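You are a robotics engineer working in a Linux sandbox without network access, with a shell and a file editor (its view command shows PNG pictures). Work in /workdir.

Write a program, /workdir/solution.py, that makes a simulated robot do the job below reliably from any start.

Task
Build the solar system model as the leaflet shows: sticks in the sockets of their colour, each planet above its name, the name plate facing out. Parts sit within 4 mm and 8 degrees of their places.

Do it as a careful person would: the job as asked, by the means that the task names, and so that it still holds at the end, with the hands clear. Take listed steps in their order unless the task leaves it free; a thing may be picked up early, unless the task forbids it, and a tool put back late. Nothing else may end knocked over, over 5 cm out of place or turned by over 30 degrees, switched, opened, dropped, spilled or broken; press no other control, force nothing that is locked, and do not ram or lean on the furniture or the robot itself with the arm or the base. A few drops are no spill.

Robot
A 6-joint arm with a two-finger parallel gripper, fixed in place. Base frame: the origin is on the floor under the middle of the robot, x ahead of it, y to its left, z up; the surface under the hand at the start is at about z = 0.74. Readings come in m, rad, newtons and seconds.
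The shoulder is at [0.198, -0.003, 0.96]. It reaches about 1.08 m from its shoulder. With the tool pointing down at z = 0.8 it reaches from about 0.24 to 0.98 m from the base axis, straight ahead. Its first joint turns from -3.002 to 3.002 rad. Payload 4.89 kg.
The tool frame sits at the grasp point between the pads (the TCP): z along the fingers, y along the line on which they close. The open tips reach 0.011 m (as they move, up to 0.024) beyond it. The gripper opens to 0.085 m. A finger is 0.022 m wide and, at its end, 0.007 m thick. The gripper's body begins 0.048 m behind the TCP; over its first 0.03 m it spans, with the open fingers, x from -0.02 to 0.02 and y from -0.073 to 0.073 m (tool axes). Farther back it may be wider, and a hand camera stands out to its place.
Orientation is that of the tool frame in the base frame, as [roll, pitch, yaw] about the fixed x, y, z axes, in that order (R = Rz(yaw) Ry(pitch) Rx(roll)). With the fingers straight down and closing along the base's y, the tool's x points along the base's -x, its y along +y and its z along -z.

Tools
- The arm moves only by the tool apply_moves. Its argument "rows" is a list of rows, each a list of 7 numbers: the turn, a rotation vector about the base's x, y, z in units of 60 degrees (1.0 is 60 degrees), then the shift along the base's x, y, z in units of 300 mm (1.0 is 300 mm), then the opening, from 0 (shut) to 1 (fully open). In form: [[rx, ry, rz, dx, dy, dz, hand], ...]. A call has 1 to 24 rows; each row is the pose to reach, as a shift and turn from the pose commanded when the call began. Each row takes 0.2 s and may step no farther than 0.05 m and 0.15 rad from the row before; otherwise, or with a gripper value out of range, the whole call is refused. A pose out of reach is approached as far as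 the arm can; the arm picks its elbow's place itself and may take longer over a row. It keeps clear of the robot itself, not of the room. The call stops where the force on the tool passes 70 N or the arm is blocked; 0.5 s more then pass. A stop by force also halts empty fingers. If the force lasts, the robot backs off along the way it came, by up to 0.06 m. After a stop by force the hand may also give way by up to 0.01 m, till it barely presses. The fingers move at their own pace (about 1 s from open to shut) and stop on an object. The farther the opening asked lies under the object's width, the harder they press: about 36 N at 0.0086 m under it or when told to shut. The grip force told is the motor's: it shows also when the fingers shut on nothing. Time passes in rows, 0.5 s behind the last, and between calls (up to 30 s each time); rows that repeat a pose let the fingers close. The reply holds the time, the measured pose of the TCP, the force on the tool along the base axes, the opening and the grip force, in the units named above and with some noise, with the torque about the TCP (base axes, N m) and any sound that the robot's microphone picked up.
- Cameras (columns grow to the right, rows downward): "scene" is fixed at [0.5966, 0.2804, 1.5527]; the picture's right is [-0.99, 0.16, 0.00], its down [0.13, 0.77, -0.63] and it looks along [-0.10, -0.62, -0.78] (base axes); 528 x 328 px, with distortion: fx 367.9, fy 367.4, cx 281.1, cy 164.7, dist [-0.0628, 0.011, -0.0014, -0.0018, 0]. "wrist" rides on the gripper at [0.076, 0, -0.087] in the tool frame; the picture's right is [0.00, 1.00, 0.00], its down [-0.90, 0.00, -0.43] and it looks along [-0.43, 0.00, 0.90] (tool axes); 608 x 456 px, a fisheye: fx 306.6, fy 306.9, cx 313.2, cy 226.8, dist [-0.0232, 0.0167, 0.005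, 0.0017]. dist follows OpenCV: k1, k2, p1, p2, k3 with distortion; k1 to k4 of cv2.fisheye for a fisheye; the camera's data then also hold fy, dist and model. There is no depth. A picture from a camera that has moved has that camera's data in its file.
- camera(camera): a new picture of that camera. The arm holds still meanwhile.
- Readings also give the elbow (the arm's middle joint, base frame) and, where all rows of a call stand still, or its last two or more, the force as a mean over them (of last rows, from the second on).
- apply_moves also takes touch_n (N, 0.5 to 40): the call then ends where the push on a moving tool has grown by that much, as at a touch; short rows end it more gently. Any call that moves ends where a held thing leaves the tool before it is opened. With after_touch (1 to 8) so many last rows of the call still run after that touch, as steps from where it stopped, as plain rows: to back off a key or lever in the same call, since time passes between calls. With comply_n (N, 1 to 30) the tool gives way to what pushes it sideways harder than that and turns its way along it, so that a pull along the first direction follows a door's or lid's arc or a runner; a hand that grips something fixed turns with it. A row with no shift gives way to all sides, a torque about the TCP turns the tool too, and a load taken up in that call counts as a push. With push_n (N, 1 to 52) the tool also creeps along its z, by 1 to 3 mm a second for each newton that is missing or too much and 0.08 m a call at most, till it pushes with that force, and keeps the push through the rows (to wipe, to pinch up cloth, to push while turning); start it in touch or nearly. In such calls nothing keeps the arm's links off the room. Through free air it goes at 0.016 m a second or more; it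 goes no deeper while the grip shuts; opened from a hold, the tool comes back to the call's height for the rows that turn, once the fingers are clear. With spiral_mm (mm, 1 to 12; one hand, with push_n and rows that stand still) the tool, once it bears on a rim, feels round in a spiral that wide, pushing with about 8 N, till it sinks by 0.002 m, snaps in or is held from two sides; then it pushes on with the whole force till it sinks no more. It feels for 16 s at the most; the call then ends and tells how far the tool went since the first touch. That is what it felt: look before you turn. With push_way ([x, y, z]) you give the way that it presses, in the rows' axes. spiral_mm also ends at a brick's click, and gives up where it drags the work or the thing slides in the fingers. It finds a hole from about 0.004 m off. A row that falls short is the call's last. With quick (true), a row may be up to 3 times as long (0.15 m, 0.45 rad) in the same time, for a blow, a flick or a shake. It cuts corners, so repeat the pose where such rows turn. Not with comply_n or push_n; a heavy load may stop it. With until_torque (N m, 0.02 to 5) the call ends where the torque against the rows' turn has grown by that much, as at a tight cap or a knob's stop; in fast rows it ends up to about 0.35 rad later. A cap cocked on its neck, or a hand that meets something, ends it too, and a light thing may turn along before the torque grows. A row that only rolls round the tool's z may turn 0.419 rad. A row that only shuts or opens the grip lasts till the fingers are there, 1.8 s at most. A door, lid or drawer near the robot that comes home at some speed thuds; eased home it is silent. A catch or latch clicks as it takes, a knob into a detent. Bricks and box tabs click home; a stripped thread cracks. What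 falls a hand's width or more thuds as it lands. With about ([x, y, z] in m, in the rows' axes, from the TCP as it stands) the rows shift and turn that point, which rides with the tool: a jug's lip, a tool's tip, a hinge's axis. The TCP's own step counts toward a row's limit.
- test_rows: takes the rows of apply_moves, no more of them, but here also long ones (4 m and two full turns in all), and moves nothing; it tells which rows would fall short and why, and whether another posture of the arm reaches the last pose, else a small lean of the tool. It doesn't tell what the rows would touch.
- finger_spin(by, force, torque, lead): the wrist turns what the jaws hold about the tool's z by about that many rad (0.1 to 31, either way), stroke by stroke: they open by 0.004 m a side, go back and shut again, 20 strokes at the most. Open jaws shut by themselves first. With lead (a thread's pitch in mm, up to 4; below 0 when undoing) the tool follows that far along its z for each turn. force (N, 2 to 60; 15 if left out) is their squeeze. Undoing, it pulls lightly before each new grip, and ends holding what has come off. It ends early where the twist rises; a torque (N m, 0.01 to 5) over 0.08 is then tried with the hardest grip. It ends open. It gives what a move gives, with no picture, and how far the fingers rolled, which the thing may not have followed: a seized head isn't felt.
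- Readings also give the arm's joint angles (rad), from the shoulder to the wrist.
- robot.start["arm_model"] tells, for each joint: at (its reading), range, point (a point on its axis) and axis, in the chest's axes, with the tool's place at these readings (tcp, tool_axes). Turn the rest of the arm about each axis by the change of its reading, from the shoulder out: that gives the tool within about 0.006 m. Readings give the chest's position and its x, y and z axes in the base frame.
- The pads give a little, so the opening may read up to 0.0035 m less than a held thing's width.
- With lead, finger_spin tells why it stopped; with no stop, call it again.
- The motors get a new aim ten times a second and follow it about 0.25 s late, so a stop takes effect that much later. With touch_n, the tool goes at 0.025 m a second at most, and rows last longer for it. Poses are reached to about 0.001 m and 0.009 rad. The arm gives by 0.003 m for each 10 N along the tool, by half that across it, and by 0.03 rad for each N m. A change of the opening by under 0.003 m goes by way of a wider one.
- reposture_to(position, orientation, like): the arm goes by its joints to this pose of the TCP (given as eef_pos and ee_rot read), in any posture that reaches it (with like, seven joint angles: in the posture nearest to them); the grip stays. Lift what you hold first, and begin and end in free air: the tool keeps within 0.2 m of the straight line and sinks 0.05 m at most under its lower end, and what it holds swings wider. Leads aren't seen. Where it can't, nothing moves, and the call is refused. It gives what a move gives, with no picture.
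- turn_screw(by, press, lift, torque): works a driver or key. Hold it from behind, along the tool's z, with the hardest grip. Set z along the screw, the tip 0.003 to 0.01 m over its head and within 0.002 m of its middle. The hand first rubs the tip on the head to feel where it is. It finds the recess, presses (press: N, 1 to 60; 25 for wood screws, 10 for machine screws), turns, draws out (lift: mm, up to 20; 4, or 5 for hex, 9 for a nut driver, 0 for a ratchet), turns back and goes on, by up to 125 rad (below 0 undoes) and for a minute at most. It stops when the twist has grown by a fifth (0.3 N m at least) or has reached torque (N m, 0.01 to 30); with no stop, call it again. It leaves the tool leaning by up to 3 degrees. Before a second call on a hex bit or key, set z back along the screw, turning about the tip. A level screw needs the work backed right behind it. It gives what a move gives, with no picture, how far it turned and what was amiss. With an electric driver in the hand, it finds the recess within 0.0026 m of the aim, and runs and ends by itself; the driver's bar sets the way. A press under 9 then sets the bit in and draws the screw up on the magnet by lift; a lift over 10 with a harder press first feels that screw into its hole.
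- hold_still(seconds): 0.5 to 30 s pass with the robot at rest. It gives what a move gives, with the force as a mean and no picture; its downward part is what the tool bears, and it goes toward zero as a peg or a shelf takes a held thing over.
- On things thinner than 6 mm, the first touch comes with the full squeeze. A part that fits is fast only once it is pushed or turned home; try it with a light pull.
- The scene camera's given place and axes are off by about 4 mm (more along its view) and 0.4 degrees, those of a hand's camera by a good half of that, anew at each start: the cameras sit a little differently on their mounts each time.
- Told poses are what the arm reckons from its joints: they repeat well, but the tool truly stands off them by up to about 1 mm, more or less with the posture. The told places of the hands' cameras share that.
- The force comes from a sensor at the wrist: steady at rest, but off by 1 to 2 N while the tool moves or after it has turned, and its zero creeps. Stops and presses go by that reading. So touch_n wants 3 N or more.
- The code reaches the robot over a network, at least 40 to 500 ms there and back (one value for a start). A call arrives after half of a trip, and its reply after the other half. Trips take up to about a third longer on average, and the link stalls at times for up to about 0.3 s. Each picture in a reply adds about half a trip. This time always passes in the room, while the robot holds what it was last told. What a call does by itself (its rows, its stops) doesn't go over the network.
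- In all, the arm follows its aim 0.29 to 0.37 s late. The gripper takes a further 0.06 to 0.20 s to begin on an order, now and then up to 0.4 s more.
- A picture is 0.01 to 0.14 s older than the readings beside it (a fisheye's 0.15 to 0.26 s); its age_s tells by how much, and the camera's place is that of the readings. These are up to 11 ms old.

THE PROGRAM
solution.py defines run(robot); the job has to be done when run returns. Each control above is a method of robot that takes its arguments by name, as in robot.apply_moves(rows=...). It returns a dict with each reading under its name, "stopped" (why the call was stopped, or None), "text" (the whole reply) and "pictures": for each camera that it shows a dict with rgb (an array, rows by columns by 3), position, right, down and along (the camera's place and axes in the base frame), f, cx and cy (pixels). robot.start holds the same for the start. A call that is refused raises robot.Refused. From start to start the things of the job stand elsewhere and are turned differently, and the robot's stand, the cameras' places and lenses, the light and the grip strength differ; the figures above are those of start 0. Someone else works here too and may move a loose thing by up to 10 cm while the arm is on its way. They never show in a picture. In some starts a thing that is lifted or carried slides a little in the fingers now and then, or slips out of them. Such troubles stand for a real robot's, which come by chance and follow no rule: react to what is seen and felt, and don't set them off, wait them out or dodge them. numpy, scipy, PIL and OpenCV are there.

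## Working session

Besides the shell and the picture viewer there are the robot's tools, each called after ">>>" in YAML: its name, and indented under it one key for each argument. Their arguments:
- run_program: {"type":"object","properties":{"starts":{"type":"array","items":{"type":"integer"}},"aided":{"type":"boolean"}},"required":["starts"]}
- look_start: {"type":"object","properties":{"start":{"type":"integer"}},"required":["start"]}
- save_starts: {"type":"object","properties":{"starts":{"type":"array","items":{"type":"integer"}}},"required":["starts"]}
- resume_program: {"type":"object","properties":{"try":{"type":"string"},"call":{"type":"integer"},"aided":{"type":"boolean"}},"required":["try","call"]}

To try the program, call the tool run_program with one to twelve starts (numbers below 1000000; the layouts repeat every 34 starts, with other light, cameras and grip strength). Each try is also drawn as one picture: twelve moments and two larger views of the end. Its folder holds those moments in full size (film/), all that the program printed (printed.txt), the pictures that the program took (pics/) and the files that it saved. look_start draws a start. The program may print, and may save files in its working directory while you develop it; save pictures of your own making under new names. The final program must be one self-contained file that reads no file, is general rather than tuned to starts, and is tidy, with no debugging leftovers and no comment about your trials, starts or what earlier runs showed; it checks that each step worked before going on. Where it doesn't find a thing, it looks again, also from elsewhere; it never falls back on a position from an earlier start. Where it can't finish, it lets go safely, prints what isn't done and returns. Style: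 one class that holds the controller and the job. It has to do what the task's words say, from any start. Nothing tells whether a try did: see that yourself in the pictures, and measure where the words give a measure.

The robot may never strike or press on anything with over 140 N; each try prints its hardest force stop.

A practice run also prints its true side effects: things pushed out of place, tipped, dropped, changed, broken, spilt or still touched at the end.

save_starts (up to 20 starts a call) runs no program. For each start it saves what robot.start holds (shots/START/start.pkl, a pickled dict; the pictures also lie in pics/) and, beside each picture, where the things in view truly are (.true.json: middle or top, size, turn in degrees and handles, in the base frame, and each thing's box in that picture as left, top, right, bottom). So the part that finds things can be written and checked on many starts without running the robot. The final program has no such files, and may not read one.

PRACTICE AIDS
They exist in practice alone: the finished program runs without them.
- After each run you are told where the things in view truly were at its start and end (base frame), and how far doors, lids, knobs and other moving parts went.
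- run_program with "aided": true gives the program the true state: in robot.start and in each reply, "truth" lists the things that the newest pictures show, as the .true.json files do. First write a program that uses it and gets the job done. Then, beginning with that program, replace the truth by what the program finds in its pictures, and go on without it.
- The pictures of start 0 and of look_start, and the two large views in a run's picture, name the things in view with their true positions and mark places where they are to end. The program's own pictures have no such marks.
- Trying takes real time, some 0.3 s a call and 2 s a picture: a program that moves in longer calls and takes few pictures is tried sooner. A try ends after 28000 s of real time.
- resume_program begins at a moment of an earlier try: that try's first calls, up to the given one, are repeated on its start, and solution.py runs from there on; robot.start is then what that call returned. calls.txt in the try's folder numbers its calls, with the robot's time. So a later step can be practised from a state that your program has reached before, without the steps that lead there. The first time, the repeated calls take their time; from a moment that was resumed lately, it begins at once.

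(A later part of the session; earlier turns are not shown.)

```bash
cd /workdir; cat src/30_motion.py src/40_vision.py
```

```text
    # ------------------------------------------------------------------ the arm

    @property
    def position(self):
        return np.array(self.reading["eef_pos"], float)

    @property
    def axes(self):
        return Rotation.from_euler("xyz", self.reading["ee_rot"]).as_matrix()

    @staticmethod
    def arm_lengths(start):
        model = start["arm_model"]
        points, tcp = np.array(model["point"]), np.array(model["tcp"])
        across, tool = np.array(model["axis"][1]), np.array(model["axis"][6])

        def span(a, b):
            return np.linalg.norm(np.cross(a - b, across))

        hand = (tcp - points[5]) @ tool
        return Bag(hub=points[0] + start["chest position"], upper=span(points[3], points[1]),
                   fore=span(points[4], points[3]), wrist=span(tcp - hand * tool, points[4]), hand=hand,
                   offset=(tcp - hand * tool - points[0]) @ across, limits=np.array(model["range"])[[0, 1, 3, 4, 5, 6]])

    def posture(self, position, axes):
        """The elbow-up joint angles for a pose and spheres along the wrist and forearm; None if out of reach."""
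        arm, tool = self.arm, axes[:, 2]
        wrist = position - arm.hand * tool - arm.hub
        radius = np.hypot(*wrist[:2])
        if radius < arm.offset + 0.01:
            return None
        swivel = np.arctan2(wrist[1], wrist[0]) - np.arcsin(arm.offset / radius)
        out, across, _ = self.spin(swivel).T
        link = self.unit(np.cross(tool, across))
        knuckle = wrist - arm.wrist * link
        reach, rise = knuckle @ out, knuckle[2]
        bend = (reach ** 2 + rise ** 2 - arm.upper ** 2 - arm.fore ** 2) / (2 * arm.upper * arm.fore)
        if abs(bend) >= 1:
            return None
        elbow = np.arccos(bend)
        shoulder = np.arctan2(reach, rise) - np.arctan2(arm.fore * np.sin(elbow), arm.upper + arm.fore * bend)
        joints = np.array([swivel, shoulder, elbow, shoulder + elbow + np.arctan2(link[2], link @ out),
                           np.arccos(tool @ across), np.arctan2(np.cross(axes[:, 0], link) @ tool, -link @ axes[:, 0])])
        if (joints < arm.limits[:, 0] + 0.08).any() or (joints > arm.limits[:, 1] - 0.08).any():
            return None
        forearm_end = knuckle - arm.offset * across
        elbow_spot = arm.upper * (np.sin(shoulder) * out + np.cos(shoulder) * UP)
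        spots = [wrist, wrist - 0.03 * tool, knuckle, knuckle - 0.03 * link, knuckle - arm.offset / 2 * across,
                 forearm_end - 0.02 * across, *np.linspace(forearm_end, elbow_spot, 7)]
        return Bag(joints=joints, heading=swivel - joints[5], links=arm.hub + spots)

    @staticmethod
    def link_clearance(posture, spheres):
        tall = spheres[spheres[:, 2] > posture.links[:, 2].min() - 0.15]
        distance = np.linalg.norm(posture.links[:, None] - tall[:, :3], axis=2) - tall[:, 3]
        return min(distance.min(initial=1.0), posture.links[:, 2].min() - DISC_Z) - 0.055

    def lean_and_heading(self, position, axes):
        """An orientation as a lean from straight down and a heading that counts the wrist's winding."""
        lean = self.swing(-UP, axes[:, 2])
        forward = -lean.T @ axes[:, 0]
        heading = np.arctan2(forward[1], forward[0])
        posture = self.posture(position, axes)
        joints = self.reading["joint angles"]
        wound = posture.heading if posture else joints[0] - joints[6]
        return self.turn_vector(lean), wound + self.wrap(heading - wound)

    def crossing(self, start, goal, step):
        """Poses from one pose to another, straight where that keeps away from the robot's stand."""
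        (lean0, heading0), (lean1, heading1) = self.lean_and_heading(*start), self.lean_and_heading(*goal)
        angle = np.linalg.norm(lean1 - lean0) + abs(heading1 - heading0)
        count = int(max(np.linalg.norm(goal[0] - start[0]) / step, angle / 0.135)) + 1
        hub = self.arm.hub[:2]
        least = min(0.36, np.linalg.norm(start[0][:2] - hub), np.linalg.norm(goal[0][:2] - hub))
        poses = []
        for t in np.arange(1, count + 1) / count:
            position = start[0] + t * (goal[0] - start[0])
            position[:2] = hub + (position[:2] - hub) * max(1, least / np.linalg.norm(position[:2] - hub))
            axes = self.turn(lean0 + t * (lean1 - lean0)) @ self.downward(heading0 + t * (heading1 - heading0))
            poses.append((position, axes))
        return poses

    @staticmethod
    def straight(start, goal, axes, step):
        count = int(np.linalg.norm(goal - start) / step) + 1
        return [(start + (goal - start) * k / count, axes) for k in range(1, count + 1)]

    def route(self, start, goal, boxes, spheres, step=0.04, margin=0.02):
        """The poses up, across and down, at the least height that keeps clear; None if the arm cannot follow."""
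        for height in np.arange(max(start[0][2], goal[0][2]), 1.25, 0.02):
            over = [np.append(pose[0][:2], height) for pose in (start, goal)]
            poses = self.crossing((over[0], start[1]), (over[1], goal[1]), step)
            if any(self.clearance(*pose, boxes, spheres) < margin or self.headroom(*pose, boxes) < margin for pose in poses):
                continue
            postures = [self.posture(*pose) for pose in poses]
            if None in postures:
                return None
            if all(self.link_clearance(posture, spheres) > 0.01 for posture in postures):
                rise = self.straight(start[0], over[0], start[1], step) if height > start[0][2] + 0.002 else []
                sink = self.straight(over[1], goal[0], goal[1], step) if height > goal[0][2] else []
                return rise, poses, sink
        return None

    def rows(self, poses, origin):
        return [[*map(float, self.turn_vector(axes @ origin[1].T) / np.radians(60)),
                 *map(float, (position - origin[0]) / 0.3), float(self.opening / FULL_GAP)] for position, axes in poses]

    def reachable(self, poses):
        """Asks the robot whether it can follow these poses from where it stands."""
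        picked = [poses[k] for k in np.linspace(0, len(poses) - 1, min(24, len(poses))).round().astype(int)]
        try:
            return "fall short" not in self.robot.test_rows(rows=self.rows(picked, (self.position, self.axes)))["text"]
        except self.robot.Refused:
            return False

    def follow(self, poses, rest=0, **options):
        """Moves through the poses, then rests for so many rows. Tells whether it got through."""
        origin = (self.position, self.axes)
        poses = list(poses) + [poses[-1]] * rest
        for first in range(0, len(poses), 24):
            batch = poses[first:first + 24]
            self.reading = self.robot.apply_moves(rows=self.rows(batch, origin), **options)
            if self.reading["stopped"] or "out of reach" in self.reading["text"]:
                return False
            origin = batch[-1]
        return True

    def slide(self, position, axes=None, step=0.02, rest=0, **options):
        """A short straight move."""
        axes = self.axes if axes is None else axes
        change = self.turn_vector(axes @ self.axes.T)
        count = int(max(np.linalg.norm(position - self.position) / step, np.linalg.norm(change) / 0.1)) + 1
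        poses = [(self.position + t * (position - self.position), self.turn(t * change) @ self.axes)
                 for t in np.arange(1, count + 1) / count]
        return self.follow(poses, rest, **options)

    def set_opening(self, gap):
        self.opening = float(np.clip(gap, 0, FULL_GAP))
        self.follow([(self.position, self.axes)])

    def carried_boxes(self, held):
        """The hand with what it holds."""
        if held is None:
            return self.hand_boxes(self.opening)
        spheres = self.part_spheres(self.altered(held.part, centre=held.centre, axes=held.axes))
        spheres = spheres[np.linspace(0, len(spheres) - 1, min(len(spheres), 16)).round().astype(int)]
        return np.vstack([self.hand_boxes(held.width), spheres[:, [0, 1, 2, 0, 1, 2, 3]]])

    def travel(self, position, axes, gap=FULL_GAP, onward=0.0):
        """Goes to a pose over all that is in the way, if the arm can also go on down from there by so much.

        An empty hand opens to the gap on the way across."""
        boxes, step = self.carried_boxes(self.held), 0.025
        if self.held is None:
            boxes, step = np.vstack([boxes, self.hand_boxes(gap)[:8]]), 0.04
        legs = self.route((self.position, self.axes), (position, axes), boxes, self.obstacles(), step)
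        if legs is None or not self.reachable([*legs[0], *legs[1], *legs[2], (position - onward * UP, axes)]):
            return False
        rise, across, sink = legs
        if self.held is None and gap != self.opening:
            if rise and not self.follow(rise):
                return False
            rise, across, self.opening = [], across + across[-1:] * (5 - len(across)), gap
        return self.follow(rise + across + sink, rest=2)

    def room(self, option, spheres):
        """How much room the hand and arm have at an option's pose and on the way straight up from it."""
        position, axes = option.position, option.axes
        posture = self.posture(position, axes)
        if posture is None or self.inside("table", position + axes @ CAMERA) < -0.18:
            return -1.0
        room = self.link_clearance(posture, spheres)
        for rise in (0, 0.015, 0.035, 0.06, 0.09, 0.12):
            if room > 0:
                room = min(room, self.clearance(position + rise * UP, axes, option.boxes, spheres))
        return room

    def ranked(self, options, spheres, least=0.001, ample=0.012):
        """The options (Bags of position, axes, gap, boxes and cost) that have room, the best first."""
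        heading = self.lean_and_heading(self.position, self.axes)[1]
        queue = [(option.cost, number, False, option) for number, option in enumerate(options)]
        heapq.heapify(queue)
        while queue:
            cost, number, rated, option = heapq.heappop(queue)
            if rated:
                yield option
                continue
            option.room = self.room(option, spheres)
            if option.room > least:
                cost += 3 * max(0.0, 1 - option.room / ample) ** 2
                cost += 0.08 * abs(self.lean_and_heading(option.position, option.axes)[1] - heading)
                heapq.heappush(queue, (cost, number, True, option))

    def go_over(self, options, rise):
        """Goes to so high over the first of the options that the arm can reach, and gives that option."""
        holding = self.held is not None
        for _, option in zip(range(20), options):
            if self.travel(option.position + rise * UP, option.axes, option.gap, rise):
                return option
            if holding and not self.still_holding():
                break
        return None
    # ------------------------------------------------------------------ pictures

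    def look(self, camera="wrist"):
        return self.make_view(self.robot.camera(camera=camera)["pictures"][camera], camera == "wrist")

    def make_view(self, picture, on_hand):
        rgb = picture["rgb"].astype(np.float32)
        logs = np.log(cv2.GaussianBlur(rgb, (0, 0), 1.0) + 6)
        view = Bag(lens=picture, on_hand=on_hand, tool=(self.position, self.axes), maps={},
                   sharp=cv2.GaussianBlur(rgb, (0, 0), 0.6), chroma=logs[..., [0, 2]] - logs[..., [1]], light=logs.mean(2),
                   free=np.zeros(rgb.shape[:2], np.float32))
        view.free[3:-3, 3:-3] = 1
        view.grain = np.median(np.linalg.norm(np.diff(view.sharp[60:260:2, 150:450], axis=1), axis=2))
        if on_hand:
            self.mask_hand(view, self.reading["finger_gap"])
        return view

    def mask_hand(self, view, gap):
        """Marks the fingers, the palm and the dark corners as telling nothing."""
        y, z = gap / 2, self.finger_reach(gap)
        pad = [(0.011, y, z), (0.011, y + 0.008, z), (0.011, y + 0.015, z - 0.013), (0.011, y + 0.015, z - 0.04), (0.011, y, z - 0.04)]
        links = [(0.0195, y + 0.001, z - 0.04), (0.0195, y + 0.032, z - 0.042), (0.0195, 0.075, -0.06),
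                 (0.0195, 0.075, -0.09), (0.0195, 0.007, -0.08)]
        palm = [(0.021, 0.0, -0.053), (0.021, 0.025, -0.053), (0.03, 0.04, -0.075), (0.03, 0.04, -0.1), (0.03, 0.0, -0.1)]
        for shape in (pad, links, palm):
            for side in (1, -1):
                spots = np.vstack([np.array(shape) * [face, side, 1] for face in (1, -1)])
                pixels = self.project(view, view.tool[0] + spots @ view.tool[1].T)
                cv2.fillConvexPoly(view.free, cv2.convexHull(pixels.round().astype(np.int32)), 0)
        rows, columns = np.indices(view.free.shape)
        view.free[np.hypot(columns - view.lens["cx"], rows - view.lens["cy"]) > 1.03 * view.lens["f"]] = 0

    def camera_pose(self, view, mount=None):
        """The camera's place and axes, with the hand camera's mounting error taken out."""
        lens = view.lens
        eye, frame = np.array(lens["position"], float), np.array([lens["right"], lens["down"], lens["along"]], float).T
        if not view.on_hand:
            return eye, frame
        mount, tool = self.mount if mount is None else mount, view.tool[1]
        return eye + tool @ mount[:3], self.turn(tool @ mount[3:]) @ frame

    def project(self, view, points, mount=None):
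        eye, frame = self.camera_pose(view, mount)
        x, y, z = np.moveaxis((points - eye) @ frame, -1, 0)
        lens, k = view.lens, view.lens["dist"]
        if lens["model"] == "fisheye":
            radius = np.hypot(x, y) + 1e-12
            angle = np.arctan2(radius, z)
            square = angle * angle
            scale = angle * (1 + square * (k[0] + square * (k[1] + square * (k[2] + square * k[3])))) / radius
            u, v = x * scale, y * scale
        else:
            x, y = x / np.maximum(z, 1e-3), y / np.maximum(z, 1e-3)
            square = np.minimum(x * x + y * y, 2.0)
            scale = 1 + square * (k[0] + square * (k[1] + square * k[4]))
            u = x * scale + 2 * k[2] * x * y + k[3] * (square + 2 * x * x)
            v = y * scale + 2 * k[3] * x * y + k[2] * (square + 2 * y * y)
        return np.stack([lens["f"] * u + lens["cx"], lens["fy"] * v + lens["cy"]], -1)

    @staticmethod
    def sample(image, pixels, method=cv2.INTER_LINEAR):
        """The image's values at pixels of shape (n, 2) or (n, m, 2); 0 outside it."""
        grid = np.clip(pixels, -10, 5000).astype(np.float32)
        values = cv2.remap(image, grid if grid.ndim == 3 else grid[None], None, method)
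        return values if grid.ndim == 3 else values[0]

    def likeness(self, view, colour):
        """How much each pixel looks like the colour, from 0 to 1. "foreign" is any colour but those of the surfaces."""
        if colour not in view.maps:
            chroma = view.chroma - self.tint

            def bell(name, along=0.25, across=0.13):
                wanted = np.array(COLOURS[name], np.float32)
                size = np.linalg.norm(wanted)
                u, v = wanted / size if size else (1.0, 0.0)
                off = chroma - wanted
                return np.exp(-0.5 * (((off[..., 0] * u + off[..., 1] * v) / (0.028 + along * size)) ** 2
                                      + ((off[..., 1] * u - off[..., 0] * v) / (0.028 + across * size)) ** 2))

            surfaces = [name for name in ("table", "wood", "navy") if name != colour]
            if colour == "foreign":
                like = np.prod([(1 - bell(name, 0.15, 0.06)) ** 2 for name in surfaces], axis=0)
            else:
                like = np.maximum(bell(colour), bell(SECOND_SHADE.get(colour, colour)))
                like = like * np.prod([1 - bell(name, 0.06, 0.02) for name in surfaces], axis=0)
            view.maps[colour] = like.astype(np.float32)
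        return view.maps[colour]

    def evidence(self, views, colour, points):
        """The likeness at points of shape (n, m, 3), over the views that show them; near views count most."""
        total, weights = 0.0, 1e-3
        for view in views:
            pixels = self.project(view, points)
            weight = self.sample(view.free, pixels) / ((points - self.camera_pose(view)[0]) ** 2).sum(-1)
            total, weights = total + weight * self.sample(self.likeness(view, colour), pixels), weights + weight
        return (total / weights).astype(np.float32)

    @staticmethod
    def plane(centre, count, step, z):
        offsets = np.arange(-count, count + 1) * step
        x, y = np.meshgrid(centre[0] + offsets, centre[1] + offsets, indexing="ij")
        return np.stack([x, y, np.full_like(x, z)], -1)

    def search(self, views, marks, centre, span, yaws, step, wanted=1, allowed=None):
        """Slides a pattern over the table. Marks are (colour, weight, points at one height).

        Gives the best few (pose, score) among the places that are allowed."""
        count = int(span / step)
        border = int(max(np.hypot(*spots[:, :2].T).max() for _, _, spots in marks) / step) + 2
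        layers = {}
        for colour, _, spots in marks:
            if (colour, spots[0, 2]) not in layers:
                fine = self.evidence(views, colour, self.plane(centre, 2 * (count + border), step / 2, spots[0, 2]))
                layers[colour, spots[0, 2]] = cv2.GaussianBlur(fine, (0, 0), 1.0)[::2, ::2].copy()
        places, size = self.plane(centre, count, step, TABLE_Z), 2 * count + 1
        best, best_yaw = np.full((size, size), -9.0), np.zeros((size, size))
        for yaw in yaws:
            score = np.zeros((size, size), np.float32)
            for colour, weight, spots in marks:
                layer = layers[colour, spots[0, 2]]
                cells = np.round(spots @ self.spin(yaw)[:2].T / step).astype(int) + border
                score += sum(layer[i:i + size, j:j + size] for i, j in cells) * (weight / len(cells))
            best_yaw[score > best] = yaw
            best = np.maximum(best, score)
        if allowed:
            best[~allowed(places)] = -9
        found = []
        for _ in range(wanted):
            cell = np.unravel_index(best.argmax(), best.shape)
            found.append((np.array([*places[cell][:2], best_yaw[cell], 0.0]), best[cell]))
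            best[np.linalg.norm(places - places[cell], axis=2) < 0.025] = -9
        return found

    @staticmethod
    def in_sight(eye, points, spheres):
        """Which of the points can be seen from the eye past the spheres."""
        rays, spots = points - eye, spheres[:, :3] - eye
        lengths = np.linalg.norm(rays, axis=1, keepdims=True)
        along = (rays / lengths) @ spots.T
        hit = ((spots ** 2).sum(1) - along ** 2 < spheres[:, 3] ** 2) & (along > 0) & (along < lengths)
        return ~hit.any(1)

    def find_edges(self, view, outline, colour, reach, mount, spheres):
        """For each point of an outline, the best edge within so many pixels along its normal.

        Rows of (pixel, normal, visible, found, how much more the inside has the colour than the outside)."""
        pixels = self.project(view, outline[:, :3], mount)
        tangent = self.unit(self.project(view, outline[:, :3] + 1e-4 * outline[:, 3:6], mount) - pixels)
        normal = np.column_stack([-tangent[:, 1], tangent[:, 0]])
        steps = np.arange(-np.ceil(reach) - 1, np.ceil(reach) + 1.1, 0.5)
        strip = pixels[:, None] + steps[:, None] * normal[:, None]
        profile = self.sample(view.sharp, strip, cv2.INTER_CUBIC)
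        slope = np.linalg.norm(profile[:, 2:] - profile[:, :-2], axis=-1)
        steps, strip = steps[1:-1], strip[:, 1:-1]
        merit = np.sqrt(slope) * np.exp(-0.3 * (steps / reach) ** 2)
        contrast = np.zeros_like(merit)
        if colour:
            like, shift = self.likeness(view, colour), 2.2 * normal[:, None]
            contrast = self.sample(like, strip - shift) - self.sample(like, strip + shift)
            merit *= 0.15 + np.clip(contrast, 0, 1)
        peak = (slope[:, 1:-1] >= slope[:, :-2]) & (slope[:, 1:-1] >= slope[:, 2:])
        rows, best = np.arange(len(pixels)), 1 + np.argmax(merit[:, 1:-1] * peak, 1)
        before, at, after = (slope[rows, best + k] for k in (-1, 0, 1))
        offset = steps[best] + 0.25 * np.clip((before - after) / np.minimum(before - 2 * at + after, -1e-6), -1, 1)
        shown = outline[:, 6] * (np.minimum(*(self.sample(view.free, pixels + k * normal) for k in (-2.5, 2.5))) > 0.9)
        if spheres is not None:
            shown *= self.in_sight(self.camera_pose(view)[0], outline[:, :3], spheres)
        found = shown * peak.any(1) * np.clip(at / view.grain - 1.2, 0, 1)
        return np.column_stack([pixels + offset[:, None] * normal, normal, shown, found, contrast[:, len(steps) // 2]])

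    def fit(self, views, shape, guess, spread, reach, spheres=None, with_mount=False):
        """Fits shape(values, eye) -> [(outline, colour)] to the edges in the views, past the spheres.

        The guess may be off by about reach. With with_mount, the last six values are the camera's mounting
        error. Gives the values, the share of the visible outline that lies on edges, and its colour contrast."""
        guess, spread = np.array(guess, float), np.array(spread, float)
        values = guess.copy()

        def outlines(x):
            mount = x[-6:] if with_mount else None
            return [(view, shape(x, self.camera_pose(view, mount)[0]), mount) for view in views]

        def misses(x):
            pixels = np.vstack([self.project(view, np.vstack([outline[:, :3] for outline, _ in pieces]), mount)
                                for view, pieces, mount in outlines(x)])
            return ((pixels - edges[:, :2]) * edges[:, 2:4]).sum(1)

        for share in (1, 0.7, 0.45, 0.25, 0.1, 0):
            edges, scales = [], []
            for view, pieces, mount in outlines(values):
                distance = np.linalg.norm(pieces[0][0][:, :3].mean(0) - self.camera_pose(view)[0])
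                pixels = 2 + share * min(reach * view.lens["f"] / distance, 30)
                for outline, colour in pieces:
                    edges.append(self.find_edges(view, outline, colour, pixels, mount, spheres))
                    scales.append(np.full(len(outline), 0.2 * pixels))
            edges, scales = np.vstack(edges), np.concatenate(scales)
            miss = misses(values)
            slopes = [(misses(values + nudge) - miss) * 100 for nudge in np.diag(spread) / 100]
            swelling = np.full(len(miss), 0.3)
            slopes, change = np.column_stack([*slopes, swelling]), np.zeros(len(values) + 1)
            for _ in range(8):
                weights = edges[:, 5] / (1 + ((miss + slopes @ change) / scales) ** 2)
                change = -np.linalg.solve(slopes.T @ (slopes * weights[:, None]) + np.eye(len(change)),
                                          slopes.T @ (weights * miss) + np.append((values - guess) / spread, 0))
            values = values + change[:-1] * spread
        hits, visible = edges[:, 5] * (np.abs(miss + slopes @ change) < 0.8), max(edges[:, 4].sum(), 12)
        return Bag(values=values, share=hits.sum() / visible, contrast=edges[:, 4] @ edges[:, 6] / visible)
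```

```bash
cd /workdir; cat src/50_survey.py src/60_parts.py src/62_axis.py src/65_study.py
```

```text
    # ------------------------------------------------------------------ the things on the table

    def thing_marks(self, name):
        """The pattern of colours by which a thing is found."""
        def rim(size, z, count=8):
            return self.polygon(self.corners(*size, z), count)[:, :3]

        def circle(centre, radius, count):
            return self.arc(np.array(centre, float), UP, radius, count)[:, :3]

        if name == "base":
            marks = [("navy", 1, circle([0, 0, DISC_Z], 0.123, 24)), ("navy", -1, circle([0, 0, DISC_Z], 0.152, 24))]
            return marks + [(colour, 0.25, np.array([self.socket_spot(n, RIM_Z - 0.004) for n in SOCKETS if SOCKETS[n][2] == colour]))
                            for colour in ("red", "yellow", "green", "blue")]
        if name == "leaflet":
            sheet = [("paper", 0.25, self.leaflet_spots(np.linspace(-0.2, 0.2, 9), up)) for up in (0.008, 0.285)]
            sheet += [("paper", 0.25, self.leaflet_spots([-0.11, 0.02, 0.06, 0.18], 0.045))]
            discs = [("navy", 0.4, self.leaflet_spots([-0.06, -0.03, 0.10, 0.125], 0.035)),
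                     ("navy", 0.4, self.leaflet_spots([-0.18, -0.15, -0.09, 0.0, 0.08, 0.16], 0.205))]
            return sheet + discs + [("table", 0.3, np.column_stack([np.linspace(-0.2, 0.2, 9), np.full((9, 2), (-0.015, TABLE_Z))]))]
        size = np.array(SIZES[name])
        if name == "table":
            return [("table", 1, rim(size - 0.04, TABLE_Z, 14)), ("table", -1, rim(size + 0.04, TABLE_Z, 14))]
        if name == "bin":
            return [("paper", 0.6, rim(size - 0.02, BIN_Z)), ("table", -0.4, rim(size - 0.02, BIN_Z)),
                    ("paper", -0.3, rim(size + 0.05, BIN_Z)), ("cloth", 0.6, rim(size / 3, 0.81, 3))]
        marks = [("wood", 1, rim(size - 0.02, BOARD_Z)), ("wood", -1, rim(size + 0.02, BOARD_Z))]
        if name == "tray":
            return marks + [("cream", 0.25, circle([0, PEDESTAL_Y, 0.76], 0.025, 10))]
        return marks + [(colour, 0.15, np.array([[x, y, 0.785] for c, x, y in CUPS if c == colour]))
                        for colour in ("red", "yellow", "green", "blue")]

    def thing_outline(self, name, pose, eye):
        if name == "base":
            pieces = [(self.arc(self.place_in(pose, [0, 0, DISC_Z]), UP, DISC_RADIUS, 100), "navy")]
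            filled = [part.seat for part in self.parts if part.done]
            rims = []
            for socket in SOCKETS:
                top, extra = self.place_in(pose, self.socket_spot(socket, RIM_Z)), 0.002 * (socket == "Sun")
                if socket in filled:
                    rims.append(self.rod_outline(top - 0.02 * UP, top, 0.009 + 1.5 * extra, eye, 5, (False, False)))
                else:
                    rims += [self.arc(top, UP, 0.0051 + extra, 12), self.arc(top, UP, 0.009 + 1.5 * extra, 10, top - eye, 1.4)]
            return pieces + [(np.vstack(rims), None)]
        if name == "leaflet":
            corners = self.leaflet_spots(np.array([-1, 1, 1, -1]) * LEAFLET_WIDTH / 2, np.array([0, 0, 1, 1]) * LEAFLET_HEIGHT)
            return [(self.polygon(self.place_in(pose, corners), 25), "paper")]
        z, colour = dict(table=(TABLE_Z, "table"), bin=(BIN_Z, "paper")).get(name, (BOARD_Z, "wood"))
        return [(self.polygon(self.place_in(pose, self.corners(*SIZES[name], z)), 25), colour)]

    def fit_thing(self, name, views, pose, reach):
        return self.fit(views, lambda x, eye: self.thing_outline(name, x, eye), pose, [0.01, 0.01, 0.05, 0.0003], reach)

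    def find_thing(self, name, views, centre, span, yaws=np.radians(np.arange(0, 360, 4))):
        """Searches for a thing around a place, first coarsely, and notes its pose. Tells whether it was found."""
        marks = self.thing_marks(name)
        (pose, _), = self.search(views, marks, centre, span, yaws, 0.02 if name == "table" else 0.01)
        (pose, score), = self.search(views, marks, pose, 0.024, pose[2] + np.radians(np.arange(-8, 8.1, 1)), 0.004)
        fit = self.fit_thing(name, views, pose, 0.008)
        self.note("find", name, fit.values, score, fit.share)
        if score < 0.35:
            return False
        self.things[name] = fit.values
        return True

    def bearing(self, spot):
        return np.arctan2(*(spot[:2] - self.arm.hub[:2])[::-1])

    def view_from_above(self, spot):
        """A picture of a spot from high up, as near over it as the arm reaches."""
        heading, distance = self.bearing(spot), np.linalg.norm(spot[:2] - self.arm.hub[:2])
        for radius in np.clip(distance + 0.03, (0.36, 0.45, 0.45), (0.8, 0.72, 0.6)):
            position = np.append(self.arm.hub[:2] + radius * self.spin(heading)[:2, 0], OVERVIEW_Z)
            if self.travel(position, self.downward(heading, np.clip(2.2 * (distance + 0.03 - radius), 0, 0.5) - 0.2)):
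                break
        return self.look()

    def overview(self):
        """Pictures of the whole table top."""
        spots = [(-0.33, -0.15, 0), (-0.02, -0.22, 0), (0.15, 0.02, 0), (0.44, 0.06, 0), (0.4, -0.22, 0)]
        spots = self.place_in(self.things["table"], spots)
        if np.linalg.norm(spots[-1, :2] - self.position[:2]) < np.linalg.norm(spots[0, :2] - self.position[:2]):
            spots = spots[::-1]
        return [self.view_from_above(spot) for spot in spots]

    def balance_colours(self, views):
        """Takes the colour of the table around the base as the reference for all others."""
        spots = self.arc(self.place_in(self.things["base"], [0, 0, TABLE_Z]), UP, DISC_RADIUS + 0.03, 300)[:, :3]
        seen = [self.project(view, spots) for view in views]
        tints = np.vstack([self.sample(view.chroma, pixels)[self.sample(view.free, pixels) > 0.9]
                           for view, pixels in zip(views, seen)])
        tint = np.array(TABLE_TINT)
        for reach in (0.15, 0.1, 0.06, 0.04):
            near = np.linalg.norm(tints - tint, axis=1) < reach
            tint = np.median(tints[near], 0) if near.sum() > 10 else tint
        self.tint = tint.astype(np.float32)
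        for view in views:
            view.maps.clear()

    def calibrate(self):
        """Looks at the base with the hand turned several ways, which tells how the camera sits on the hand."""
        centre = self.place_in(self.things["base"], [0, 0, 0.88])
        away = self.bearing(centre) - 0.25
        views = []
        for turn, pitch, rise in ((2.6, 0, 0), (1.3, 0, 0.04), (0, 0, 0), (0, -0.4, 0.08), (-1.3, 0, 0), (-2.6, 0, 0.04)):
            axes = self.downward(away + turn, pitch)
            if self.travel(centre + rise * UP - 0.01 * axes[:, 0], axes):
                views.append(self.look())
        if len(views) < 3:
            return False
        self.balance_colours(views)
        spread = [0.005, 0.005, 0.02, 0.0004] + [0.003] * 3 + [0.005] * 3
        fit = self.fit(views, lambda x, eye: self.thing_outline("base", x, eye),
                       np.append(self.things["base"], self.mount), spread, 0.005, with_mount=True)
        self.note("calibrate", fit.values, fit.share, self.tint)
        if fit.share < 0.6:
            return False
        self.things["base"], self.mount = fit.values[:4], fit.values[4:]
        return True

    def survey(self):
        """Finds the table, the base and the other large things. Gives pictures of the whole table, or None."""
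        pictures = self.robot.start["pictures"]
        views = [self.make_view(pictures[name], name == "wrist") for name in pictures]
        self.slide(np.append(self.position[:2], max(self.position[2], OVERVIEW_Z)), step=0.04)
        for bearing in (None, -0.6, 0.4, -1.5, 1.3):
            if bearing is not None:
                views.append(self.view_from_above(self.arm.hub + 0.55 * self.spin(bearing)[:, 0]))
            if self.find_thing("base", views, np.array([0.45, 0.0]), 0.75):
                break
        else:
            return None
        base = self.things["base"]
        views = [view for view in views if view.on_hand] + [self.view_from_above(base)]
        if not self.find_thing("base", views[-1:], base, 0.15):
            return None
        self.balance_colours(views)
        if not self.find_thing("table", views, base, 0.45, np.radians(np.arange(0, 180, 3))):
            return None
        if self.local("table", self.arm.hub)[1] > 0:
            self.things["table"][2] += np.pi
        views = self.overview()
        table = self.things["table"] = self.fit_thing("table", views, self.things["table"], 0.02).values
        if not all([self.find_thing(name, views, table, 0.6) for name in ("base", "rack", "tray", "leaflet")]):
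            return None
        self.find_thing("bin", views, table, 0.6, table[2] + np.radians([-8, -4, 0, 4, 8, 82, 86, 90, 94, 98]))
        if not self.calibrate():
            return None
        for view in views:
            view.maps.clear()
        for name in ("rack", "tray"):
            self.things[name] = self.fit_thing(name, views, self.things[name], 0.004).values
        return views


    # ------------------------------------------------------------------ finding and measuring the parts

    def list_parts(self):
        """The parts in the order of the leaflet. Those that the kit keeps in a holder are expected there."""
        cups = {colour: [(x, y) for c, x, y in CUPS if c == colour] for colour in STICKS}
        rack, tray = self.things["rack"], self.things["tray"]

        def part(kind, name, colour, seat, radius, half, centre=None, axes=np.eye(3)):
            return Bag(kind=kind, name=name, colour=colour, seat=seat, radius=radius, half=half, centre=centre, axes=axes,
                       views=[], not_at=[], kept=centre is not None, done=False)

        def stick(seat):
            colour = SOCKETS[seat][2]
            radius, length = STICKS[colour]
            centre = self.place_in(rack, [*cups[colour].pop(), BOARD_Z + length / 2])
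            return part("stick", f"{colour} stick of {seat}", colour, seat, radius, length / 2, centre)

        def ball(seat):
            colour, radius, _ = BALLS[seat]
            return part("ball", seat, colour, seat, radius, np.sqrt(radius ** 2 - FLAT_RADIUS ** 2))

        planets = ("Mars", "Mercury", "Earth", "Venus", "Saturn", "Jupiter", "Neptune", "Uranus")
        ring = part("ring", "ring", "cream", "Saturn", RING_OUTER, RING_THICKNESS / 2, self.place_in(tray, [0, PEDESTAL_Y, 0.7585]))
        plate = part("plate", "name plate", "white", None, PLATE[0] / 2, PLATE[2] / 2,
                     self.place_in(rack, [0, HOLDER_Y, BOARD_Z + PLATE[2] / 2]), self.spin(rack[2]))
        return [*map(stick, planets), *map(ball, planets), ring, stick("Sun"), ball("Sun"), plate]

    def part_outline(self, part, centre, axes, eye):
        axis = axes[:, 2]
        if part.kind == "stick":
            half = (part.half - STICK_BEVEL) * axis
            return self.rod_outline(centre - half, centre + half, 0.95 * part.radius, eye, 20)
        if part.kind == "plate":
            outline = self.box_outline(centre, axes, PLATE, np.where((eye - part.centre) @ part.axes > 0, 1, -1))
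            if part.kept or part.done:
                outline[:, 6] = outline[:, 2] > centre[2] - 0.002
            return outline
        facing = axis if (eye - part.centre) @ part.axes[:, 2] > 0 else -axis
        if part.kind == "ring":
            far = centre - eye
            return np.vstack([self.arc(centre + part.half * facing, facing, RING_OUTER, 24, far, 1.5),
                              self.arc(centre - part.half * facing, facing, RING_OUTER, 24, -far, 1.5),
                              self.arc(centre + part.half * facing, -facing, RING_INNER, 16, -far, 1.5)])
        outline = self.ball_outline(centre, part.radius, eye)
        if part.name != "Saturn":
            return outline
        middle = centre - COLLAR_DROP * axis
        collar = self.arc(middle, facing, COLLAR_RADIUS, 48)
        rays = self.unit(outline[:, :3] - eye)
        crossings = eye + rays * ((middle - eye) @ axis / (rays @ axis + 1e-9))[:, None]
        outline[:, 6] = np.linalg.norm(crossings - middle, axis=1) > COLLAR_RADIUS
        collar[:, 6] = self.in_sight(eye, 2 * collar[:, :3] - eye, np.array([[*centre, part.radius]]))
        return np.vstack([outline, collar])

    def fit_part(self, part, views, shift, turn=(1e-3, 1e-3, 1e-3), reach=0.004, frame=np.eye(3), pivot=None):
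        """A copy of the part, fitted to the views. It may shift along the frame's axes and turn about them by so much."""
        pivot = part.centre if pivot is None else pivot

        def pose(x):
            change = self.turn(frame @ x[3:])
            return pivot + change @ (part.centre - pivot) + frame @ x[:3], change @ part.axes

        spheres = self.obstacles(part.name)
        apart = np.linalg.norm(spheres[:, :3] - part.centre, axis=1)
        spheres = spheres[(apart < 0.2) & (spheres[:, 2] > part.centre[2] - max(part.half, part.radius))]
        fit = self.fit(views, lambda x, eye: [(self.part_outline(part, *pose(x), eye), part.colour)],
                       np.zeros(6), [*shift, *turn], reach, spheres)
        centre, axes = pose(fit.values)
        return self.altered(part, centre=centre, axes=axes, share=fit.share, contrast=fit.contrast)

    def part_patterns(self, part):
        """The ways in which a part may rest: (marks, height of its centre over the ground, axes, yaws to try)."""
        z, radius, colour = BOARD_Z - 0.002, part.radius, part.colour
        lying, yaws = self.turn([np.pi / 2, 0, 0]), np.radians(np.arange(0, 180, 6))

        def circle(size, height, count=12):
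            return self.arc((z + height) * UP, UP, size, count)[:, :3]

        def rim(width, depth, height):
            return self.polygon(self.corners(width, depth, z + height), 8)[:, :3]

        if part.kind == "ball":
            inner, outer = circle(0.7 * radius, radius), circle(radius + 0.007, radius, 20)
            marks = [(colour, 0.3, circle(0.35 * radius, radius)), (colour, 0.7, inner), (colour, -1, outer),
                     ("foreign", 0.2, inner), ("foreign", -0.3, outer)]
            return [(marks, radius - 0.0005, np.eye(3), [0])]
        if part.kind == "ring":
            marks = [(colour, 1, circle(0.025, 0.005, 20)), (colour, -0.5, circle(0.035, 0.005, 20)), (colour, -0.5, circle(0.013, 0.005))]
            return [(marks, part.half, np.eye(3), [0])]
        if part.kind == "plate":
            return [([(colour, 1, rim(0.06, 0.024, 0.005)), (colour, -1, rim(0.08, 0.044, 0.005))], PLATE[1] / 2, lying, yaws),
                    ([(colour, 1, rim(0.06, 0.001, 0.028)), (colour, -1, rim(0.08, 0.03, 0.028))], part.half, np.eye(3), yaws)]
        flat = [(colour, 1, rim(0.001, 1.8 * part.half, radius)), (colour, -1, rim(2 * radius + 0.012, 2 * part.half + 0.012, radius))]
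        upright = [mark for height in np.linspace(0.7, 1.9, 4) * part.half
                   for mark in ((colour, 0.25, circle(0.001, height, 2)), (colour, -0.25, circle(radius + 0.008, height)))]
        return [(flat, radius, lying, yaws), (upright, part.half, np.eye(3), [0])]

    def unexplained(self, view, part):
        """The view without the other parts, the sockets, the leaflet and the bin."""
        spheres = self.obstacles(part.name, "rack", "tray")
        spheres = spheres[np.abs(spheres[:, 2] + spheres[:, 3] - DISC_Z) > 1e-3 + abs(self.things["base"][3])]
        eye, frame = self.camera_pose(view)
        spheres = spheres[self.unit(spheres[:, :3] - eye) @ frame[:, 2] > 0.3]
        sizes = 1.1 * view.lens["f"] * spheres[:, 3] / np.linalg.norm(spheres[:, :3] - eye, axis=1) + 1
        free = view.free.copy()
        for (u, v), size in zip(self.project(view, spheres[:, :3]), sizes):
            cv2.circle(free, (round(u), round(v)), round(size), 0, -1)
        return self.altered(view, free=free)

    def resting_centre(self, part, spot, height):
        """Where the centre of a part at this spot lies: at this height over the ground, or on a peg of the tray."""
        for peg in self.place_in(self.things["tray"], [(x, y, PEG_Z) for x, y in PEGS]):
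            if part.kind == "ball" and np.linalg.norm(peg[:2] - spot[:2]) < 0.009:
                return peg + (part.half - BALLS[part.name][2]) * UP
        return np.append(spot[:2], self.ground(spot[:3]) + height)

    def find_part(self, part, views, centre, span):
        """Searches the views for a part around a place and notes the likeliest pose. Tells whether there was one."""
        def allowed(places):
            free = self.inside("table", places) > 0
            for name in self.things.keys() & {"leaflet", "bin"}:
                free &= self.inside(name, places) < -0.004
            for spot in part.not_at:
                free &= np.linalg.norm(places[..., :2] - spot[:2], axis=-1) > 0.015
            return free

        masked, best = [self.unexplained(view, part) for view in views], None
        for marks, height, axes, yaws in self.part_patterns(part):
            for pose, score in self.search(masked, marks, centre, span, yaws, 0.004, 4, allowed):
                if score > 0.12:
                    guess = self.altered(part, centre=self.resting_centre(part, pose, height), axes=self.spin(pose[2]) @ axes)
                    near = sorted(views, key=lambda view: np.linalg.norm(self.camera_pose(view)[0] - guess.centre))[:3]
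                    turn = (1e-3,) * 3 if part.kind == "ball" else (0.03, 0.03, 0.1)
                    found = self.fit_part(guess, near, (0.005, 0.005, 0.001), turn, 0.006)
                    found.merit = found.share * (score + max(found.contrast, 0))
                    self.note("   candidate", part.name, found.centre, score, found.share, found.contrast, found.merit)
                    if best is None or found.merit > best.merit:
                        best = found
        if best is None or best.merit < 0.15:
            return False
        part.centre, part.axes = best.centre, best.axes
        return True


    # ------------------------------------------------------------------ which way round a part lies

    @staticmethod
    def directions(count):
        """Directions spread evenly over the sphere, from the top down."""
        z, angle = 1 - (2 * np.arange(count) + 1) / count, np.pi * (3 - 5 ** 0.5) * np.arange(count)
        return np.column_stack([np.sqrt(1 - z * z) * np.cos(angle), np.sqrt(1 - z * z) * np.sin(angle), z])

    def surface(self, view, part, spots, normals):
        """The light and colour at spots on a part, and how squarely the view shows each (0 if it is hidden)."""
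        eye, pixels = self.camera_pose(view)[0], self.project(view, spots)
        facing = np.maximum((self.unit(eye - spots) * normals).sum(-1), 0) * (self.sample(view.free, pixels) > 0.9)
        spheres, ray = self.obstacles(part.name), self.unit(part.centre - eye)
        spheres = spheres[np.linalg.norm(np.cross(spheres[:, :3] - eye, ray), axis=1) < spheres[:, 3] + 1.2 * part.radius]
        facing[facing > 0] *= self.in_sight(eye, spots[facing > 0], spheres + [0, 0, 0, 0.001])
        return self.sample(view.light, pixels), self.sample(view.chroma, pixels) - self.tint, facing

    def pole_marks(self, part, views, poles):
        """For directions from a ball's centre: how much it looks like the hole there, like a white cap, and how well it is seen."""
        first = self.unit(np.cross(poles, [0.31, 0.9, 0.3]))
        angles = np.arange(8)[:, None] * np.pi / 4
        around = np.cos(angles) * first[:, None] + np.sin(angles) * np.cross(poles, first)[:, None]
        bore, poles = STICKS[SOCKETS[part.name][2]][0], poles[:, None]
        wide = min((bore + 0.004) / part.radius, 0.75)
        normals = wide * around + np.sqrt(1 - wide ** 2) * poles
        inner = part.centre + part.half * poles + bore * around * np.tile([[0.3], [0.75]], (4, 1))
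        hole, cap, shown = 0.0, 0.0, 0.0
        for view in views:
            light, chroma, facing = self.surface(view, part, inner, poles)
            light_around, chroma_around, facing_around = self.surface(view, part, part.centre + part.radius * normals, normals)
            visible = facing_around > 0.2
            weight = np.maximum(facing.min(1) - 0.25, 0) * (visible.sum(1) > 3)
            darker = light_around - light.mean(1, keepdims=True)
            change = np.linalg.norm(chroma_around - chroma.mean(1, keepdims=True), axis=2)
            bare = np.clip(2 + 8 * chroma[..., 0].mean(1), 0, 1)[:, None]
            for_hole = np.sort(np.where(visible, darker + bare * np.minimum(change, 0.5), 9), axis=1)[:, 1]
            for_cap = np.exp(-(np.linalg.norm(chroma[:, ::2] - COLOURS["white"], axis=2).mean(1) / 0.25) ** 2)
            for_cap *= np.sort(np.where(visible, change * (darker < 0), 9), axis=1)[:, 1] > 0.3
            hole, cap, shown = hole + weight * for_hole, cap + weight * for_cap, shown + weight
        return hole / (shown + 0.1), cap / (shown + 0.1), shown

    def band_axis(self, part, views):
        """The upper pole of a ball's painted bands, and the share of the pattern on it that they explain."""
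        normals, patterns = [], []
        for view in views:
            spots = self.directions(5000)
            light, chroma, facing = self.surface(view, part, part.centre + part.radius * spots, spots)
            spots, values = spots[facing > 0.4], np.column_stack([light, 1.5 * chroma])[facing > 0.4]
            if len(spots) > 200:
                x, y, z = spots.T
                smooth = np.column_stack([x ** a * y ** b * z ** c for a in range(5) for b in range(5 - a) for c in range(5 - a - b)])
                values = values - smooth @ np.linalg.lstsq(smooth, values, rcond=1e-4)[0]
                normals.append(spots)
                patterns.append(np.clip(values / values.std(), -2.5, 2.5))
        if not normals:
            return UP, 0.0
        normals, patterns = np.vstack(normals), np.vstack(patterns)

        def explained(axis):
            zones = (np.arccos(np.clip(normals @ axis, -1, 1)) / 0.06).astype(int)
            return sum((np.bincount(zones, values) ** 2 / (np.bincount(zones) + 20)).sum() for values in patterns.T)

        axis = max(self.directions(1600)[:800], key=explained)
        axis = max(self.unit(axis + 0.06 * self.directions(60) * np.linspace(0.2, 1, 3)[:, None, None]).reshape(-1, 3), key=explained)
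        return axis * np.sign(axis[2]), explained(axis) / (patterns ** 2).sum()

    @staticmethod
    def is_seen(fitted):
        return fitted.share > 0.5 and fitted.contrast > 0.1

    def look_at(self, part, headings, pitch, slant):
        """A close picture of a part, which lies at this slant from the fingers' direction; None if there is no room."""
        others, options = self.obstacles(part.name), []
        boxes = self.hand_boxes(FULL_GAP)
        for rank, distance in enumerate((0.165, 0.19, 0.22, 0.26, 0.31)):
            for heading in headings:
                for cost, tilt in ((0, pitch), (1.5, pitch - 0.25), (2, pitch + 0.2)):
                    axes = self.downward(heading, tilt)
                    eye = part.centre - distance * axes @ [-np.sin(slant), 0, np.cos(slant)]
                    option = Bag(position=eye - axes @ CAMERA, axes=axes, gap=FULL_GAP, boxes=boxes, cost=cost + 0.4 * rank)
                    if self.headroom(option.position, axes, boxes) > 0.018 and self.in_sight(eye, part.centre[None], others)[0]:
                        options.append(option)
        return self.go_over(self.ranked(options, self.obstacles(), 0.012, 0.02), 0) and self.look()

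    def study(self, part):
        """Looks at a part from above and from the sides to tell exactly how it lies. Tells whether it is there."""
        view = self.look_at(part, np.radians(np.arange(0, 360, 30)), 0, 0.3)
        if view is None:
            return False
        turn = (0.1, 0.1, 0.1) if part.kind != "ball" else (0.3, 0.3, 1e-3) if part.name == "Saturn" else (1e-3,) * 3
        fitted = self.fit_part(part, [view], (0.005, 0.005, 0.002), turn, 0.008)
        self.note("study", part.name, fitted.centre, fitted.share, fitted.contrast)
        if not self.is_seen(fitted) and not self.find_part(part, [view], part.centre, 0.12):
            return False
        if self.is_seen(fitted):
            part.centre, part.axes = fitted.centre, fitted.axes
        views = [view]
        sides = self.bearing(part.centre) + np.radians([-135, -45, 45, 135])
        if self.lean_and_heading(self.position, self.axes)[1] > sides.mean():
            sides = sides[::-1]
        for side in sides:
            view = self.look_at(part, side + np.radians([0, -20, 20]), 0.35, 0.65)
            if view is not None:
                views.append(view)
                fitted = self.fit_part(part, views, (0.004, 0.004, 0.004), turn, 0.004)
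                self.note("  side", part.name, fitted.centre, fitted.share, fitted.contrast)
                if not self.is_seen(fitted):
                    return False
                part.centre, part.axes = fitted.centre, fitted.axes
        if part.kind == "ball":
            part.axes = np.eye(3)
        part.views = views
        return True
```

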